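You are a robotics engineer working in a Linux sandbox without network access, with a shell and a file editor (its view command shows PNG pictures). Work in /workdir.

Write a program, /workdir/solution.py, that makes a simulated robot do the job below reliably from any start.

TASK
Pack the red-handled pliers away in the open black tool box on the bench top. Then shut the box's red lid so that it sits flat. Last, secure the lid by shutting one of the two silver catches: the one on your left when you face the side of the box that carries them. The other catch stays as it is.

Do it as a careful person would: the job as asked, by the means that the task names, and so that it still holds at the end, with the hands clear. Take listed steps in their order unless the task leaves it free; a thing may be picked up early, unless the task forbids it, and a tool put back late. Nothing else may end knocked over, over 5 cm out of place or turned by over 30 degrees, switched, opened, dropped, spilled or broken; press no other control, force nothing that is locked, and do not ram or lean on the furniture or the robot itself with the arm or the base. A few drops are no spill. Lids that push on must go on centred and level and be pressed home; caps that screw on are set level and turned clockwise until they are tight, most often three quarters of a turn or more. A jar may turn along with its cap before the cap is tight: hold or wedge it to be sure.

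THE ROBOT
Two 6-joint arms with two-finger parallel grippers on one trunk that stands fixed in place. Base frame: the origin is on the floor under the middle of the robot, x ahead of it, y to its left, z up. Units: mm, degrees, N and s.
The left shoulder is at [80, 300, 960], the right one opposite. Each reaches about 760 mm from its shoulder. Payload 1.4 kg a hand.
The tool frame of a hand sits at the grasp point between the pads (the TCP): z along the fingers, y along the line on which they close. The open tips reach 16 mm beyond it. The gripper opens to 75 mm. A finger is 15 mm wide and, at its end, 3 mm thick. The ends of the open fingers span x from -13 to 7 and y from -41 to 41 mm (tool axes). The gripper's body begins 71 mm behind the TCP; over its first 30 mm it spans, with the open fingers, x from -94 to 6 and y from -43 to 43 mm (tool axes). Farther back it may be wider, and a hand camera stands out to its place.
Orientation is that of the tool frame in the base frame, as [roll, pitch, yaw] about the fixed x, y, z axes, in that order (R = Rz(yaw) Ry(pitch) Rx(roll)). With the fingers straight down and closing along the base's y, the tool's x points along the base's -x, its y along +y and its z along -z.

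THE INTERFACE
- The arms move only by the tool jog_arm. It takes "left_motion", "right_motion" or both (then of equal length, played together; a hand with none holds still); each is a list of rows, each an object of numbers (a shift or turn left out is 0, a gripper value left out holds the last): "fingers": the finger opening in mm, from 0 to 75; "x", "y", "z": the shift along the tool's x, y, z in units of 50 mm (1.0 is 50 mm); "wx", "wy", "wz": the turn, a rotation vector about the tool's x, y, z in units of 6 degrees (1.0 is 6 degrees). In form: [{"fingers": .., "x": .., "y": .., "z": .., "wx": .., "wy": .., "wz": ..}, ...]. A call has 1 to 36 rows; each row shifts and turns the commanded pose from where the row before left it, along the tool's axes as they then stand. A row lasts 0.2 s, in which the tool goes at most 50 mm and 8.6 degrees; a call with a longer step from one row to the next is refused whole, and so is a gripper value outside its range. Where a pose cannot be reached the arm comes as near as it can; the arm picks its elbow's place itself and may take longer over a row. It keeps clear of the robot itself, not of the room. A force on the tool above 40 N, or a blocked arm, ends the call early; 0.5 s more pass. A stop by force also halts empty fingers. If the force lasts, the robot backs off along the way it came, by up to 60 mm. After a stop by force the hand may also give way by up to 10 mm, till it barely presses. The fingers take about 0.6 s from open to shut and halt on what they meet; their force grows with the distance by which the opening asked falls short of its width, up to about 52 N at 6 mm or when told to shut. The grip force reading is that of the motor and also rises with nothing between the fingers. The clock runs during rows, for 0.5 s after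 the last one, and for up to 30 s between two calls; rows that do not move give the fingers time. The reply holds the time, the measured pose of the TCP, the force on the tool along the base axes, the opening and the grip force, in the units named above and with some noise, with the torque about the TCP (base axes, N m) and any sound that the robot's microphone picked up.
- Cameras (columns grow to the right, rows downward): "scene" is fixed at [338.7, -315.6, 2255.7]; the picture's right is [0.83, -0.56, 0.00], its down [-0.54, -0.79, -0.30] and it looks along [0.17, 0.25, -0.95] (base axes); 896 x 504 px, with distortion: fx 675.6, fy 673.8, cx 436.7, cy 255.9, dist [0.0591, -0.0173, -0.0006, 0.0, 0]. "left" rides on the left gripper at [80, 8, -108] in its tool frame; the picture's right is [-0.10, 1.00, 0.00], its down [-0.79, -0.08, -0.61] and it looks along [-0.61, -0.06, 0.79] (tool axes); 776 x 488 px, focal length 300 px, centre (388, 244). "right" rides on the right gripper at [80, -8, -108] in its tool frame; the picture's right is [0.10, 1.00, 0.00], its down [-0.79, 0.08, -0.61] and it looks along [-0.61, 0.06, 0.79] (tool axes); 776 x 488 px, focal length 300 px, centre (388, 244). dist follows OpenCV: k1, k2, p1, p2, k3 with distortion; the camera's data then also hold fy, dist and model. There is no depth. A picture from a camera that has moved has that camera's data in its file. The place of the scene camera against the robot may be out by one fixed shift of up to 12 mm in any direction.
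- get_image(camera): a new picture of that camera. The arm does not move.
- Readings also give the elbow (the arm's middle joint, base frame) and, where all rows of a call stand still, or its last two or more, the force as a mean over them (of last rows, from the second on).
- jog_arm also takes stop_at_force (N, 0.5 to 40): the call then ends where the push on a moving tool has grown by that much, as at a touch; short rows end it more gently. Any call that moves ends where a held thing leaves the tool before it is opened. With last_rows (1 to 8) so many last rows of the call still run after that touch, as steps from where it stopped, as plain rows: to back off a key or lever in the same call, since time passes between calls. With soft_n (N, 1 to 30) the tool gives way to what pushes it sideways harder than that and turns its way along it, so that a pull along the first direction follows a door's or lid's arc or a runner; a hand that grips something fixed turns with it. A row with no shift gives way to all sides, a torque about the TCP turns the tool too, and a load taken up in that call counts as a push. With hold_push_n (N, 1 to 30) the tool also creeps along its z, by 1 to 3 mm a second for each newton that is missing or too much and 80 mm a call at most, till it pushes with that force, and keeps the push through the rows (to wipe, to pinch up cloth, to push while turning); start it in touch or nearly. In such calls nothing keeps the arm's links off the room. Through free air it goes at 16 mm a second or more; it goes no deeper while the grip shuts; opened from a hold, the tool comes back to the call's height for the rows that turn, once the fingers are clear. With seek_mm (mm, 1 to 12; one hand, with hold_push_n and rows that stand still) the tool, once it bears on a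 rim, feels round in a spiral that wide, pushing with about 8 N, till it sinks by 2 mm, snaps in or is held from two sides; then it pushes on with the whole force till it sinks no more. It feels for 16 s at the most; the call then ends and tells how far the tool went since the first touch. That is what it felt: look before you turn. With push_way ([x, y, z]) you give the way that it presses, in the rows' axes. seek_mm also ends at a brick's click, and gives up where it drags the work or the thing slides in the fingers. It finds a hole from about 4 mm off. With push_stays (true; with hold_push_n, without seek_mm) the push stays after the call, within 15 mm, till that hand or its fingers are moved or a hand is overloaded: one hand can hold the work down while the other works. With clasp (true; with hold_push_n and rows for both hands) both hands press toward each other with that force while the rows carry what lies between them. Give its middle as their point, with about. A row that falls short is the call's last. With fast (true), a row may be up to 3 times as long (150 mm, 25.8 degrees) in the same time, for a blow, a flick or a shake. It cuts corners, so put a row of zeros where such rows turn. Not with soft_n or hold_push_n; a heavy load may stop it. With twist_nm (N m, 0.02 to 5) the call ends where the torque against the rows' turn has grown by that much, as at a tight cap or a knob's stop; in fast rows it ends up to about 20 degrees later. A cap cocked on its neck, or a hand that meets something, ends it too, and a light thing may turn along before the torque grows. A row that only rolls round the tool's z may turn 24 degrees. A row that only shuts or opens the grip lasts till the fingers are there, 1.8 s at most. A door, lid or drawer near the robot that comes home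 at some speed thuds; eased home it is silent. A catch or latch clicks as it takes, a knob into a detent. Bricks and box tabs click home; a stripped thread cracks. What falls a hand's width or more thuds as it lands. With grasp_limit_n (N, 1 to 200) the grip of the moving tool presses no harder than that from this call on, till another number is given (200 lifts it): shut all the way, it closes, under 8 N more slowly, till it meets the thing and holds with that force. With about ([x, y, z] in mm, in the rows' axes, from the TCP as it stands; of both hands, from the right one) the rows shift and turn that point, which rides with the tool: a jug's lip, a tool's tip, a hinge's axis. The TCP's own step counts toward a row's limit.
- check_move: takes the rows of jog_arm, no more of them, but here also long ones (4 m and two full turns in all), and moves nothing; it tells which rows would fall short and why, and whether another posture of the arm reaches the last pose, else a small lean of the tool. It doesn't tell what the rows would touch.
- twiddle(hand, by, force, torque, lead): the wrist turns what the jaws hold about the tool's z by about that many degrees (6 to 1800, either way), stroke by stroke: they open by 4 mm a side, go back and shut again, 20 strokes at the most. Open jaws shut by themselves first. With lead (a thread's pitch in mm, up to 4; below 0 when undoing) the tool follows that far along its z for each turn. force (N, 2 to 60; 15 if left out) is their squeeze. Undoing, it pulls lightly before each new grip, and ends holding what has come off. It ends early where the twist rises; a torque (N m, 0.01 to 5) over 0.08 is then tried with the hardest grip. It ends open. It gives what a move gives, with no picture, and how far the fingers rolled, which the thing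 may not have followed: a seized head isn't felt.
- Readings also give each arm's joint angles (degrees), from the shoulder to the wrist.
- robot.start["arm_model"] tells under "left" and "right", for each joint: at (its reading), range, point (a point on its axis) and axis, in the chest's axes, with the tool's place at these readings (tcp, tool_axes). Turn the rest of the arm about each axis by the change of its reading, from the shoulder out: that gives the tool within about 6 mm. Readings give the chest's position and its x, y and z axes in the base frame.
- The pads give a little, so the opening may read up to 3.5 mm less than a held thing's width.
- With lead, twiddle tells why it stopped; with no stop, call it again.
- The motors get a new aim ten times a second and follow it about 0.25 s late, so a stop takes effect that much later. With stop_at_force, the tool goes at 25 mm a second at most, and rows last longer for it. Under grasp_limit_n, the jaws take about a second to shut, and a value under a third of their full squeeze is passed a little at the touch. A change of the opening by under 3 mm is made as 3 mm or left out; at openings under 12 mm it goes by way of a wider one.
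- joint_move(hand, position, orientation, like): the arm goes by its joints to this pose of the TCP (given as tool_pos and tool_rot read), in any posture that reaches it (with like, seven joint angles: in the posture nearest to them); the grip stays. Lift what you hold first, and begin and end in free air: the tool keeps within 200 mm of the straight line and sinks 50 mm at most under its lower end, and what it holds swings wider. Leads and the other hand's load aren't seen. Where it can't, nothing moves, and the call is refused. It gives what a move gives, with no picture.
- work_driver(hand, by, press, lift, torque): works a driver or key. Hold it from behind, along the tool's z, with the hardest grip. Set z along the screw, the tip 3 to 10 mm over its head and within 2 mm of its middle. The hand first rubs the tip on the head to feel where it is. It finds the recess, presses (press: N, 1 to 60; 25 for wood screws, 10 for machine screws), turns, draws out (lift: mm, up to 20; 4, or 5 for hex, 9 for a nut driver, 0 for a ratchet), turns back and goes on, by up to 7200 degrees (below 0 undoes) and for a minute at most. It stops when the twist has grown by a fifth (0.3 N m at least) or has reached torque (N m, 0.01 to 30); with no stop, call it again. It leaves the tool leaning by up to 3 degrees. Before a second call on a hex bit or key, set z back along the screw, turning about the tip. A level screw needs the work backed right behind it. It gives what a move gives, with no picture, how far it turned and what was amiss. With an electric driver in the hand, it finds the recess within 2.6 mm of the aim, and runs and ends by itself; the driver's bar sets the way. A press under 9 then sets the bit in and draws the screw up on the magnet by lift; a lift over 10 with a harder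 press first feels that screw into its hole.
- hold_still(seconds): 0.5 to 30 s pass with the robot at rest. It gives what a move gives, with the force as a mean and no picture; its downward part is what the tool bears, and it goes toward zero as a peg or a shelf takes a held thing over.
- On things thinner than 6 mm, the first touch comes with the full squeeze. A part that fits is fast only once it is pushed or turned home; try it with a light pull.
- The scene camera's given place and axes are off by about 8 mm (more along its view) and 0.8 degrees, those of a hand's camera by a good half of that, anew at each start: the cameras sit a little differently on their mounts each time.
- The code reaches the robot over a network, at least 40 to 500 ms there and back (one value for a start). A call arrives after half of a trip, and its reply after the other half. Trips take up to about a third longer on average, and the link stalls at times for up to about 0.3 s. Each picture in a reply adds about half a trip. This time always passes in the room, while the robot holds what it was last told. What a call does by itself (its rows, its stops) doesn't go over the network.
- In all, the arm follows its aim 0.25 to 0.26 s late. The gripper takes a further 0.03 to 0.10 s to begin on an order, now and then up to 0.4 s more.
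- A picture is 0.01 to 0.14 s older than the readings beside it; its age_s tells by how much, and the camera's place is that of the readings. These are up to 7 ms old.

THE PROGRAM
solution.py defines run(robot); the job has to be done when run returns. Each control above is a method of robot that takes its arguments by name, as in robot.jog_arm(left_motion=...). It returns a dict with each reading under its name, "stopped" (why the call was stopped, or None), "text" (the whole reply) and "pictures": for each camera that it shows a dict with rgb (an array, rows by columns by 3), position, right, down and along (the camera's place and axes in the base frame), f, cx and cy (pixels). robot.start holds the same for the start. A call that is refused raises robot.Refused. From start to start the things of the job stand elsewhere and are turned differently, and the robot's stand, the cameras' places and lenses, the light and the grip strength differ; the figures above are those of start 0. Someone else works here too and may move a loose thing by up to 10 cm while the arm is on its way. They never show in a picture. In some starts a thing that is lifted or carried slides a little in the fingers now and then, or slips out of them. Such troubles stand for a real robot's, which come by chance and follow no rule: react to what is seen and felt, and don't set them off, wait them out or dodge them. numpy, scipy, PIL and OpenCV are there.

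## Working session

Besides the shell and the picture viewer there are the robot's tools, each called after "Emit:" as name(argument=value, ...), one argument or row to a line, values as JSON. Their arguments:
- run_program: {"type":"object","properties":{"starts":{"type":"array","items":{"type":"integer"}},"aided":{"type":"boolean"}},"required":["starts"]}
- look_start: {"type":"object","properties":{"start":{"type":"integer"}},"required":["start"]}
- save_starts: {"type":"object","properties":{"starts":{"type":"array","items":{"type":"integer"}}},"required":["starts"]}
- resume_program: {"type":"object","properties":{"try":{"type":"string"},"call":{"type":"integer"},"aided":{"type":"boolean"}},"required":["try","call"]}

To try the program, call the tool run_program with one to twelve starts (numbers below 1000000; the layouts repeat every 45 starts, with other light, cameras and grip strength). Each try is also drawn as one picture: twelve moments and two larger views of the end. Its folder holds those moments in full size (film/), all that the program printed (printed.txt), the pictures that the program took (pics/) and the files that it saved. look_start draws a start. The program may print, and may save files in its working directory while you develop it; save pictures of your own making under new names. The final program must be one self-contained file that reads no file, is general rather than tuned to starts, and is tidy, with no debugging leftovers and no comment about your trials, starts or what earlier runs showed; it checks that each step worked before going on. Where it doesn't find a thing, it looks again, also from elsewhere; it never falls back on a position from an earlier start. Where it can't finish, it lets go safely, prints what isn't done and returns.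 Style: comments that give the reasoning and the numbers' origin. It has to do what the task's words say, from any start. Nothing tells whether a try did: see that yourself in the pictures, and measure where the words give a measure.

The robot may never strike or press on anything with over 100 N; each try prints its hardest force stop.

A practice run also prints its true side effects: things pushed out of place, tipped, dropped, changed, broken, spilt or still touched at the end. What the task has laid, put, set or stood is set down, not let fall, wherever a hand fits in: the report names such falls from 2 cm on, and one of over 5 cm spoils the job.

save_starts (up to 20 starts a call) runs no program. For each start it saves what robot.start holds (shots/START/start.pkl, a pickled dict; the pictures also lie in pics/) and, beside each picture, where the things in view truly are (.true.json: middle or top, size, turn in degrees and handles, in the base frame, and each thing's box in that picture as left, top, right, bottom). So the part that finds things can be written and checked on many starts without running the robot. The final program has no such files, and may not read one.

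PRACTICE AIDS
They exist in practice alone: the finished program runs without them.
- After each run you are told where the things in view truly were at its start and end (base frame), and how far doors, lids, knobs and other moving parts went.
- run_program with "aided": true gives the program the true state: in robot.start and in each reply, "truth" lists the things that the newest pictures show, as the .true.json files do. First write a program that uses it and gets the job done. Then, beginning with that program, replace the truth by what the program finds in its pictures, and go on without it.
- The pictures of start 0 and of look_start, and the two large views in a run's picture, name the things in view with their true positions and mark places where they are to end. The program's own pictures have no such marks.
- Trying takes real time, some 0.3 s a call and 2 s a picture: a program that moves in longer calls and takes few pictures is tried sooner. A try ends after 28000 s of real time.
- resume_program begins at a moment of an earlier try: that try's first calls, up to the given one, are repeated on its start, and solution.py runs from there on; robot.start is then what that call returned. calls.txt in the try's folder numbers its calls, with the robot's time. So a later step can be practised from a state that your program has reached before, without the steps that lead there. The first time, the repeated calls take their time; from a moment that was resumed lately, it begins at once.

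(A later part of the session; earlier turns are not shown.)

```bash
cd /workdir && ls && wc -l src/*.py && cat src/6_pliers.py
```

```text
build.sh
dev
ev.sh
lg.sh
old
pics
pl.sh
runs
sh2.sh
shots
show.sh
solution.py
src
start0
summ.py
summ2.py
  304 src/1_geom.py
  259 src/2_vision.py
  252 src/3_rig.py
  154 src/4_sight.py
  156 src/5_moves.py
  464 src/6_pliers.py
  207 src/7_lid.py
   52 src/8_run.py
 1848 total


# ---------------------------------------------------------------- picking up the pliers

PAD = shift(-2, 0, 9)       # where the pads meet the pliers while the fingertips stand on the bench
BEARING = np.array([0, 0, -2.5])    # N; it takes the soft arm some 20 mm farther down, if nothing is there
HANDLES, JAWS = -32.0, 49.0         # where the pliers' sides run parallel, as near to their centre of mass as may be
ENOUGH_ROOM = 12.0          # twice the error with which a hand is placed
# A grasp is (x, heading, tilt, lean): the fingers close across the pliers at x, and slant along them by tilt.
# Between these places the pliers taper and slip out. A sideways lean gains reach, but lifts one fingertip.
GRASPS = np.array([(x, heading, tilt, lean) for x, most in ((HANDLES - 14, 4), (HANDLES + 6, 4), (JAWS, 10))
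                   for heading in (0, 180) for tilt in (0, 12, 24, 32, 38, 43) for lean in (0, -most, most)], float)


def grasp(x, heading, tilt, lean=0.0):
    """The tool in the pliers' frame."""
    return shift(x) @ turn('x', lean) @ turn('z', heading) @ turn('y', -tilt) @ DOWN @ inverse(PAD)


def grasp_opening(x, spread):
    return np.minimum(pliers_width(x, spread) + 26, OPEN)


def hover(tool):
    """The fingertips some 25 mm above anything flat, and a little drawn back, which saves reach."""
    return shift(z=26) @ tool @ shift(z=-16)


def touch_down(arms, hand, tool):
    """From just above, until the fingertips or their load bear lightly on what is under them."""
    arms.line(hand, tool, 8)
    arms.follow(hand, [arms.angles(hand)], 8, BEARING - PLIERS_WEIGHT * arms.holds(hand))


def rate_grasps(arms, pliers, spread, cost):
    """The room that each of GRASPS leaves, and its merit. One with a high cost is only a last resort."""
    x, _, tilt, lean = GRASPS.T
    tool, spread = pliers[..., None, :, :] @ grasp(*GRASPS.T), np.asarray(spread)[..., None]
    arm, opening, blocks = arms.arm('right'), grasp_opening(x, spread), room_blocks(arms.box) + arms.box_blocks()
    rooms = [2.5 * (opening - pliers_width(x, spread)) - 25]
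    for pose in (tool, hover(tool)):
        q, room = arm.reach(pose)
        balls = arm.balls(q, OPEN)
        rooms += [room, clearance(balls, blocks), 8 + clearance(balls, bench_block(14), BEYOND_FINGERS)]
    tips = least(*[arms.free_room((tool @ shift(0, side * (opening / 2 + 2), 9))[..., :3, 3]) for side in (-1, 1)])
    room = least(*rooms, 3 + np.maximum(tips, 0), np.maximum(30 - 3 * cost, 4))
    return room, np.minimum(room, 24) - 0.5 * cost - 0.08 * np.abs(tilt - 38) - 0.4 * np.abs(lean)


def still_there(arms):
    """A last close look. It refines the pliers' place; False if someone has moved them."""
    before = pliers_balls(arms.pliers, arms.spread)[0]
    found = arms.find_pliers(arms.look('right'))
    return found and length(pliers_balls(arms.pliers, arms.spread)[0] - before).max() < 22


def pick_up(arms, plan):
    arms.grip('right', grasp_opening(plan[0], arms.spread))
    arms.travel('right', hover(arms.pliers @ grasp(*plan)))
    if not still_there(arms):
        return False
    tool = arms.pliers @ grasp(*plan)
    arms.place('right', hover(tool), 2.5)
    touch_down(arms, 'right', tool)
    if abs(arms.grip('right', 0) - pliers_width(plan[0])) < 6:
        arms.load['right'], arms.spread = inverse(grasp(*plan[:3])), 0.0
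    else:
        arms.grip('right', grasp_opening(plan[0], arms.spread))
    arms.line('right', hover(tool))
    return arms.holds('right')


# ---------------------------------------------------------------- drawing the pliers within reach
# Far off, the hand can only close crosswise to the arm. Pliers that lie otherwise, or are hemmed in,
# are first swung round with the shut fingertips. A push on a handle from outside also shuts them.

# A swing is (the side of the pliers, x, 1 from outside or -1 from between the handles, the push's skew, mm).
SWINGS = np.array([(side, x, face, skew, mm) for side in (-1, 1) for x in (-77, -64, -44, -22, 8, 36, 60, 76)
                   for face in (1, -1) if face > 0 or x < -30 for skew in (0, -25, 25) for mm in (20, 40, 65, 95)])
# A posture is (veer from the arm's bearing, tilt, roll).
POSTURES = np.array([(veer, tilt, roll) for veer in (0, -25, 18, 35) for tilt in (0, 25, 40, 48, 53, 57)
                     for roll in (0, -45, 45, -65, 65, -90, 90)], float)


def swung(pliers, swing, share):
    """The pliers after this share of a push. A thing that slides on a table turns about the point
    r^2 / d beyond its centre of mass, where d is the push's lever and r its support's radius."""
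    side, x, face, skew, distance = np.moveaxis(swing, -1, 0)
    way = shift(PLIERS_CENTRE) @ turn('z', skew - 90 * side * face)
    along, lever = np.moveaxis((inverse(way) @ shift(x, side * pliers_width(x) / 2))[..., :2, 3], -1, 0)
    centre, radius = way @ shift(y=-52 ** 2 / lever), np.hypot(along, lever + 52 ** 2 / lever) * np.sign(lever)
    return pliers @ centre @ turn('z', -np.degrees(share * distance / radius)) @ inverse(centre)


def hook(pliers, spread, swing, posture, share):
    """The tool at this share of a swing; at 0 it is still clear of the pliers, whose handles are 14 mm thick."""
    (side, x, face, _, _), (veer, tilt, roll) = np.moveaxis(swing, -1, 0), np.moveaxis(posture, -1, 0)
    start, now = pliers @ shift(x), swung(pliers, swing, share)
    heading = Arm('right').bearing(start[..., :3, 3]) + veer
    # Fingers that slant across the pliers meet them before their tips do.
    fingers = pointing(np.zeros(3), heading, tilt)[..., :3, 2]
    slant = np.maximum(side * face * (fingers * now[..., :3, 1]).sum(-1) / -fingers[..., 2], 0)
    touched = pliers_width(x, spread * ((face < 0) | (share == 0))) / 2 - 14 * (face < 0)
    aside = touched + face * (4 + 10 * slant if share else 13 + 6 * slant)
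    tip = now @ shift(x, side * np.maximum(aside, -3), TIP_RADIUS - PLIERS_HEIGHT)
    return pointing(tip[..., :3, 3], heading, tilt, roll) @ inverse(TIP)


def plan_swing(arms, cost, merit_now):
    """The swing that leaves the best grasp and shoves the pliers against nothing. None if none helps."""
    arm, blocks = arms.arm('right'), room_blocks(arms.box) + arms.box_blocks()
    # A fifth more of the stroke has to be in reach: an arm that pushes outward at full stretch may vault over its tips.
    tools = [hook(arms.pliers, arms.spread, SWINGS[:, None], POSTURES, share) for share in (0, 0.5, 1, 1.2)]
    angles, reaches = arm.reach(np.stack([hover(tools[0])] + tools))
    room = reaches.min(0)
    for q in angles[:-1]:
        left = room >= 4
        balls = arm.balls(q[left], 0)
        room[left] = least(room[left], clearance(balls, blocks), 8 + clearance(balls, bench_block(16), BEYOND_FINGERS))
    landing = arms.free_room((tools[0] @ TIP)[..., :3, 3])
    ease = 4 * np.minimum(room - 16, 0) + 3 * np.minimum(landing - 12, 0) - np.abs(POSTURES) @ (0.03, 0.05, 0.01)

    poses = np.stack([swung(arms.pliers, SWINGS, share) for share in np.linspace(0, 1, 7)])
    centres, radii = pliers_balls(poses)
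    intrusion = np.maximum(0, -least((arms.free_room(centres) - radii - 3).min(-1), poses[..., 0, 3] - BENCH_EDGE - 45,
                                     clearance((centres, radii), solid_box(arms.box)) - 12))
    _, x, face, skew, distance = SWINGS.T
    merit = rate_grasps(arms, poses[-1], arms.spread * (x > 0), cost)[1].max(-1)
    gain = merit - 6 * np.sqrt(np.maximum(ENOUGH_ROOM - merit, 0)) - 0.8 * np.minimum(merit, 0)
    # A push may slide off if it is skew or near an end. One from between the handles opens them, so another follows.
    effort = 0.04 * distance + 0.4 * np.abs(skew) + 12 * (np.abs(x) > 70) + 25 * (face < 0)
    value = (gain - 3 * (intrusion.max(0) - intrusion[0]) - effort)[:, None] + ease
    value[(room < 4) | (merit < merit_now + 3)[:, None]] = -np.inf
    swing, posture = np.unravel_index(value.argmax(), value.shape)
    return (SWINGS[swing], POSTURES[posture]) if np.isfinite(value.max()) else None


def nudge(arms, plan):
    def tool(share):
        return hook(arms.pliers, arms.spread, *plan, share)

    arms.grip('right', 0)
    arms.travel('right', hover(tool(0)))
    arms.settle('right', hover(tool(0)), 3)
    touch_down(arms, 'right', tool(0))
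    level = shift(z=(arms.tool('right') - tool(0))[2, 3].clip(-6, 6))
    stroke = np.stack([level @ tool(share) for share in np.linspace(0.1, 1, 10)])
    drag = 1.8 * unit((stroke[-1] - stroke[0])[:3, 3])      # N; the friction would keep the soft arm 15 mm behind
    arms.follow('right', arms.arm('right').joints(stroke), 8, drag + BEARING)
    arms.follow('right', [arms.angles('right')], 8)
    arms.line('right', hover(arms.tool('right')))
    after = swung(arms.pliers, plan[0], 1)
    yaw = np.degrees(np.arctan2(after[1, 0], after[0, 0]))
    arms.belief = arms.belief.reset(PLIERS, (*after[:2, 3], yaw), (15, 15, 10))


# ---------------------------------------------------------------- laying the pliers down

def box_floor(arms):
    return arms.box @ shift(z=BOX_FLOOR)


def laying_room(arms, reach, balls, spot):
    """The room of an arm whose fingers alone may come down to the level of a spot."""
    return least(reach + 2, clearance(balls, room_blocks(arms.box) + arms.box_blocks()),
                 12 + clearance(balls, bench_block(spot[2, 3] - BENCH), BEYOND_FINGERS))


def plan_lay(arms, hand, load, spot):
    """Joint angles at which this hand has the pliers lying near a spot, and the room that they leave."""
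    arm, level = arms.arm(hand), spot[2, 3]
    opening = grasp_opening(inverse(load)[0, 3], 0) - 8

    def lowered(plan):
        x, y, veer, tilt, roll = np.moveaxis(plan, -1, 0)
        place = (spot @ shift(x, y))[..., :3, 3]
        tool = pointing(place, arm.bearing(place) + veer, tilt, roll)
        tips = carry(tool, [(0, side * (opening / 2 - 7), 11) for side in (-1, 1)]), TIP_RADIUS
        lowest = least(*[(centres[..., 2] - radii).min(-1) for centres, radii in (pliers_balls(tool @ load), tips)])
        return shift(z=level - lowest) @ tool

    def rate(plan):
        tool = lowered(plan)
        q, reach = arm.reach(tool)
        room = np.minimum(laying_room(arms, reach, arm.balls(q, opening, load), spot), 24)
        # One end may touch first. Their middle then has this far to sink; 20 mm would count as a fall.
        sink = (tool @ load @ shift(PLIERS_CENTRE))[..., 2, 3] - level - PLIERS_HEIGHT
        return room - 0.2 * sink - 2 * np.maximum(sink - 16, 0)

    plan, room = maximise(rate, (-70, -50, -35, 30, -60), (30, 50, 35, 62, 60), 250, 12)
    return arm.joints(lowered(plan)), room


def turned(load, angle):
    """The pliers' pose in the tool's frame, after they have swung between the pads by this angle."""
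    return PAD @ turn('y', angle) @ inverse(PAD) @ load


def see_swing(arms, hand):
    """Whether the pliers have swung round in the fingers, and if so their new pose there, from that hand's own camera.

    It sees them end-on as long as they sit as they were taken, but broadside when they hang."""
    view, load = arms.picture(hand, [hand]), arms.load[hand]
    camera = arms.camera(hand, arms.belief.x)

    def match(angle):
        def place(d):       # the pads leave them free to turn and to slide lengthwise, and little else
            slid = turned(load, angle + 9 * d[..., 0]) @ shift(14 * d[..., 1], 1.5 * d[..., 2], 3 * d[..., 3])
            return inverse(camera) @ PAD @ turn('x', 4 * d[..., 4]) @ turn('z', 4 * d[..., 5]) @ inverse(PAD) @ slid

        return Match(view, pliers_outline, place, lambda d, points: points, 6, 3, [])

    best = max((match(side * angle) for angle in range(20, 121, 20) for side in (-1, 1)), key=lambda m: m.quality)
    if best.quality < 4 + 2 * match(0).quality:
        return False
    arms.load[hand] = camera @ best.place(best.d)
    return True


def plan_landing(arms, hand, spot):
    """A path of joint angles from the pliers' first touch until they lie near a spot, and the room that it leaves.

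    Pliers that hang are stood on their low end, and the hand then goes round that end till they lie flat."""
    arm, load = arms.arm(hand), arms.load[hand]
    bottom, room = plan_lay(arms, hand, load, spot)
    plans, shares = [(bottom[None], room)], np.linspace(1, 0.15, 6)
    end = shift(80 * np.sign(PLIERS_CENTRE - inverse(load)[0, 3]))
    x, _, z = (load @ end - load)[:3, 3]
    slant = np.degrees(np.arctan2(z, -x)) % 360     # 45 with that end ahead of the hand, 220 with it under the camera
    for swing in (slant - 45, slant - 220) if 55 < slant < 200 and room < ENOUGH_ROOM else ():
        flat = turned(load, -swing)
        bottom, room = plan_lay(arms, hand, flat, spot)
        last, loads = arm.tool(bottom) @ flat, turned(flat, swing * shares)
        rest = np.r_[(last @ end)[:2, 3], spot[2, 3] + PLIERS_HEIGHT]

        def arc(plan):          # the hand may pitch meanwhile, and the end may skid out by so many mm
            tools = arm.tool(bottom) @ turn('y', plan[..., :1] * shares)
            place = rest - (plan[..., 1:] * shares)[..., None] * unit((last @ end - last)[:3, 3])
            return shift(*np.moveaxis(place - (tools @ loads @ end)[..., :3, 3], -1, 0)) @ tools

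        def rate(plan):
            q, reach = arm.reach(arc(plan))
            rooms = laying_room(arms, reach, arm.balls(q, arms.opening(hand), loads), spot)
            steep = np.sign(swing) * (swing + plan[:, 0])
            return least(rooms.min(-1), room, 16, 2 * steep, 2 * (88 - steep)) - steep * (0.12 + 0.0005 * plan[:, 1])

        plan, merit = maximise(rate, (-50, 0), (50, 80), 60)
        plans.append((np.vstack([arm.joints(arc(plan)), bottom]), merit))
    return max(plans, key=lambda plan: plan[1])


def plan_descent(arms, hand, bottom):
    """A path of joint angles from high above the box's rim down toward the angles bottom."""
    blocks, t = room_blocks(arms.box) + arms.box_blocks(), np.linspace(1, 0.06, 11)[:, None]
    wanted = np.minimum(clearance(arms.balls(hand, bottom), blocks) - 2 + 25 * t[:, 0], 28)

    def score(top):
        q = bottom + t * (top[:, None] - bottom)
        balls = arms.balls(hand, q)
        rising = clearance(balls, bench_block(BOX_FLOOR)) + 5 - 110 * t[:, 0]
        on_the_way = least(clearance(balls, blocks) - wanted, rising, arms.over_bench(hand, q) - 25).min(-1)
        above = least(clearance(arms.balls(hand, top), solid_box(arms.box)) - 30,
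                      joint_room(top) - 25, 2 * (top[:, 2] - 32))
        step = difference(arms.arm(hand).tool(bottom), arms.arm(hand).tool(top))
        effort = 0.03 * length(step[:, :3]) + 0.15 * length(step[:, 3:])
        return least(on_the_way, above, 0) + 0.2 * np.minimum(arms.over_box(hand, top) - 10, 0) - effort

    top, _ = maximise(score, bottom - (15, 60, 15, 60, 25, 25), bottom + (15, 0, 50, 30, 25, 25), 150, 12)
    return bottom + t * (top - bottom)


def lay_down(arms, hand, spot):
    """Set the pliers down near a spot, unless a look shows that this has to be planned anew.

    False if the hand was held up on its way down and does not see why."""
    landing = plan_landing(arms, hand, spot)[0]
    descent = plan_descent(arms, hand, landing[0])
    box, tools = arms.box, arms.arm(hand).tool(np.vstack([descent, landing]))
    arms.travel(hand, tools[0], 25)
    if not arms.holds(hand) or see_swing(arms, hand) or not arms.box_stayed(hand):
        return True
    tools = arms.box @ inverse(box) @ tools
    path, opening = arms.arm(hand).joints(tools), min(arms.opening(hand) + 18, OPEN)
    arms.place(hand, tools[0], 4)
    for stage in np.array_split(np.arange(1, len(path) - 1), len(path) // 2 - 1):
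        if stage[0] == len(descent):        # hanging pliers now stand on one end, and have to turn between the pads
            arms.grip(hand, 0, 15)
        arms.follow(hand, path[stage], 12)
        if not arms.holds(hand) or arms.distance(hand, tools[stage[-1]]) > 45:      # something bears it with 5 N
            break
    if arms.holds(hand) and arms.distance(hand, tools[-1]) < 70:
        touch_down(arms, hand, tools[-1])
        # In a slack grip the pliers turn and sink till they lie flat, however they have slid on the way.
        arms.grip(hand, 0, 2)
        arms.line(hand, tools[-1], 8, BEARING / 2 - PLIERS_WEIGHT)
        if arms.distance(hand, tools[-1]) < 25:
            arms.load[hand] = None
            arms.grip(hand, opening)
    if arms.holds(hand):
        arms.grip(hand, 0)
    reached = min(length(path - arms.angles(hand)).argmin(), len(path) - 2)
    arms.follow(hand, path[reached::-1], 12)
    return not arms.holds(hand) or see_swing(arms, hand)


def put_back(arms, hand):
    """To start over or to give up: onto the bench in front of the catches, which both arms reach."""
    for _ in range(4):
        lay_down(arms, hand, shift(620, arms.box[1, 3] - 270, BENCH))
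        if not arms.holds(hand):
            return
    raise Trouble('the hand does not get down far enough to let go')


# ---------------------------------------------------------------- from hand to hand
# The pliers lie within the right arm's reach only, but often only the left arm reaches the box's floor.

def plan_handover(arms, load):
    """For pliers that sit so in the right hand: the room that a hand-over leaves, there and in the box;
    the right tool's pose; the face of the pliers that the left hand comes from, and its grasp."""
    left, right, held = arms.arm('left'), arms.arm('right'), inverse(load)
    blocks, plans = bench_block(20) + room_blocks(arms.box) + arms.box_blocks() + solid_box(arms.box), []
    for face in (0, 180):       # the hands meet in a V on the same face, or side by side on opposite faces
        taking = grasp(JAWS if held[0, 3] < 0 else HANDLES, face + 180 * (held[0, 0] < 2 * held[0, 2]), 40) @ shift(z=4)

        def score(q):
            giver = right.tool(q)
            taker, rooms = giver @ load @ turn('x', face) @ taking, [(giver @ load)[:, 0, 3] - BENCH_EDGE - 25]
            for giver_back, taker_back in ((0, 70), (0, 0), (60, 0)):
                right_q, right_room = right.reach(giver @ shift(z=-giver_back))
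                left_q, left_room = left.reach(taker @ shift(z=-taker_back))
                balls = right.balls(right_q, OPEN, load if taker_back else None), left.balls(left_q, OPEN)
                rooms += [gap(*balls), least(right_room, left_room, *[clearance(arm, blocks) for arm in balls]) - 10]
            return least(*rooms, 30) - 0.02 * (giver[:, 2, 3] - 1050)

        q, room = maximise(score, (-60, -10, 30, -80, 10, -110), (10, 80, 140, 80, 170, 110), 120, 12)
        in_box = plan_lay(arms, 'left', inverse(taking), box_floor(arms))[1]
        plans.append((min(room - 4, in_box), right.tool(q), face, taking))
    return max(plans, key=lambda plan: plan[0] - plan[2] / 90)


def see_load(arms):
    """The left camera measures how the pliers sit in the right hand, since they may have slid."""
    view, q, load = arms.picture('left', ['left']), arms.read_angles('right'), arms.load['right']
    tries = [arms.match_pliers(view, arms.belief, lambda x: tool_pose('right', q, x) @ load, slack, 0.0)
             for slack in ((3, 4), (8, 8), (14, 14))]
    match, belief = first_of_the_best(tries)
    if match.found < 40 or match.share < 0.5:       # the fingers hide part of them
        return False
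    arms.belief = belief
    arms.load['right'] = inverse(arms.tool('right')) @ view.pose_for(belief.x) @ match.place(match.d)
    return True


def hand_over(arms, giver, face, taking):
    """Pass the pliers to the left hand, which first has a look square at that face of them."""
    def pliers():
        return arms.tool('right') @ arms.load['right'] @ turn('x', face)

    arms.grip('left', OPEN)
    arms.travel('right', giver, 25)
    for eye in ((taking[0, 3], 0, 220), (0, 0, 260), (taking[0, 3], 0, 200)):
        if arms.holds('right'):
            arms.face('left', *carry(pliers(), [(0, 0, 0), eye]))
        if not arms.holds('right') or see_swing(arms, 'right'):
            arms.park('left')
            return
        if not see_load(arms):
            continue
        if arms.arm('left').reach(pliers() @ taking)[1] < -5:
            break
        arms.travel('left', pliers() @ taking @ shift(z=-70))
        if not arms.holds('right'):
            return
        tool = pliers() @ taking
        arms.place('left', tool @ shift(z=-35), 3)
        arms.line('left', tool, 8)
        if abs(arms.grip('left', 0) - pliers_width(taking[0, 3])) < 6:
            arms.load = {'left': inverse(taking), 'right': None}
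            for hand in SIDE:       # the weight passes from one soft arm to the other
                arms.follow(hand, [arms.angles(hand)], 8)
            arms.grip('right', OPEN)
            arms.line('right', arms.tool('right') @ shift(z=-60))
            arms.park('right')
            return
        arms.grip('left', OPEN)
        arms.line('left', tool @ shift(z=-70))
    arms.park('left')
    put_back(arms, 'right')     # they sit badly in that hand, so it takes them afresh


# ---------------------------------------------------------------- packing the pliers

def see_on_bench(arms):
    """Find the pliers with the right camera: where they were, where the scene camera has them, or anywhere in reach."""
    def look_at(place):
        eye = (shift(*place) @ turn('z', Arm('right').bearing(place)) @ shift(-130, 0, 240))[:3, 3]
        return arms.find_pliers(arms.view_from('right', place, eye))

    arms.park('left')
    if arms.pliers_known and look_at(arms.pliers[:3, 3]):
        return True
    if arms.find_pliers(arms.survey()) and look_at(arms.pliers[:3, 3]):
        return True
    return any(look_at(np.array([660, y, BENCH])) and look_at(arms.pliers[:3, 3]) for y in (-500, -300, -100))


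def see_in_box(arms, hand):
    for eye in ((-200, -20, 360), (-120, -60, 400)):
        if arms.find_pliers(arms.view_from(hand, *carry(arms.box, [(-20, 0, 0), eye])), inside=True):
            return True
    return arms.find_pliers(arms.survey(), inside=True)


def rate_lays(arms):
    """How much room each of GRASPS would cost in the box, whichever hand then lays the pliers there."""
    rooms, plenty = np.zeros(len(GRASPS)), ENOUGH_ROOM + 4
    for x, heading in np.unique(GRASPS[:, :2], axis=0):
        by_left = plan_handover(arms, inverse(grasp(x, heading, 38)))[0]
        for tilt in np.unique(GRASPS[:, 2]):
            load = inverse(grasp(x, heading, tilt))
            by_right = by_left if by_left > plenty else plan_lay(arms, 'right', load, box_floor(arms))[1]
            rooms[(GRASPS[:, :3] == (x, heading, tilt)).all(1)] = min(max(by_left, by_right), plenty)
    return rooms.max() - rooms


def take_pliers(arms):
    """Get the pliers into the right hand. False if they are nowhere on the bench."""
    cost, failures = rate_lays(arms), np.zeros(len(GRASPS))
    for _ in range(12):
        if not see_on_bench(arms):
            return False
        room, merit = rate_grasps(arms, arms.pliers, arms.spread, cost + 2.5 * failures)
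        swing = plan_swing(arms, cost, merit.max()) if room.max() < ENOUGH_ROOM else None
        if swing:
            nudge(arms, swing)
            failures[:] = 0
        elif room.max() < 3:
            raise Trouble('the pliers lie where the hand cannot get at them')
        elif pick_up(arms, GRASPS[merit.argmax()]):
            return True
        else:
            failures += (GRASPS[:, :2] == GRASPS[merit.argmax(), :2]).all(1)
    raise Trouble('the hand gets no hold on the pliers')


def pack_pliers(arms):
    for _ in range(12):
        if not any(map(arms.holds, SIDE)) and not take_pliers(arms):
            if see_in_box(arms, 'right'):       # they may have slipped out right over it
                return
            raise Trouble('the pliers were not found')
        hand = next(filter(arms.holds, SIDE))
        room, left_room = plan_landing(arms, hand, box_floor(arms))[1], -np.inf
        if hand == 'right' and room < ENOUGH_ROOM:
            left_room, *handover = plan_handover(arms, arms.load[hand])
        if left_room > max(room + 2, 0):
            hand_over(arms, *handover)
        elif room < 0 or not lay_down(arms, hand, box_floor(arms)):
            put_back(arms, hand)
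        elif not arms.holds(hand) and see_in_box(arms, hand):
            arms.park('right')
            return
    raise Trouble('the pliers did not get into the box')
```

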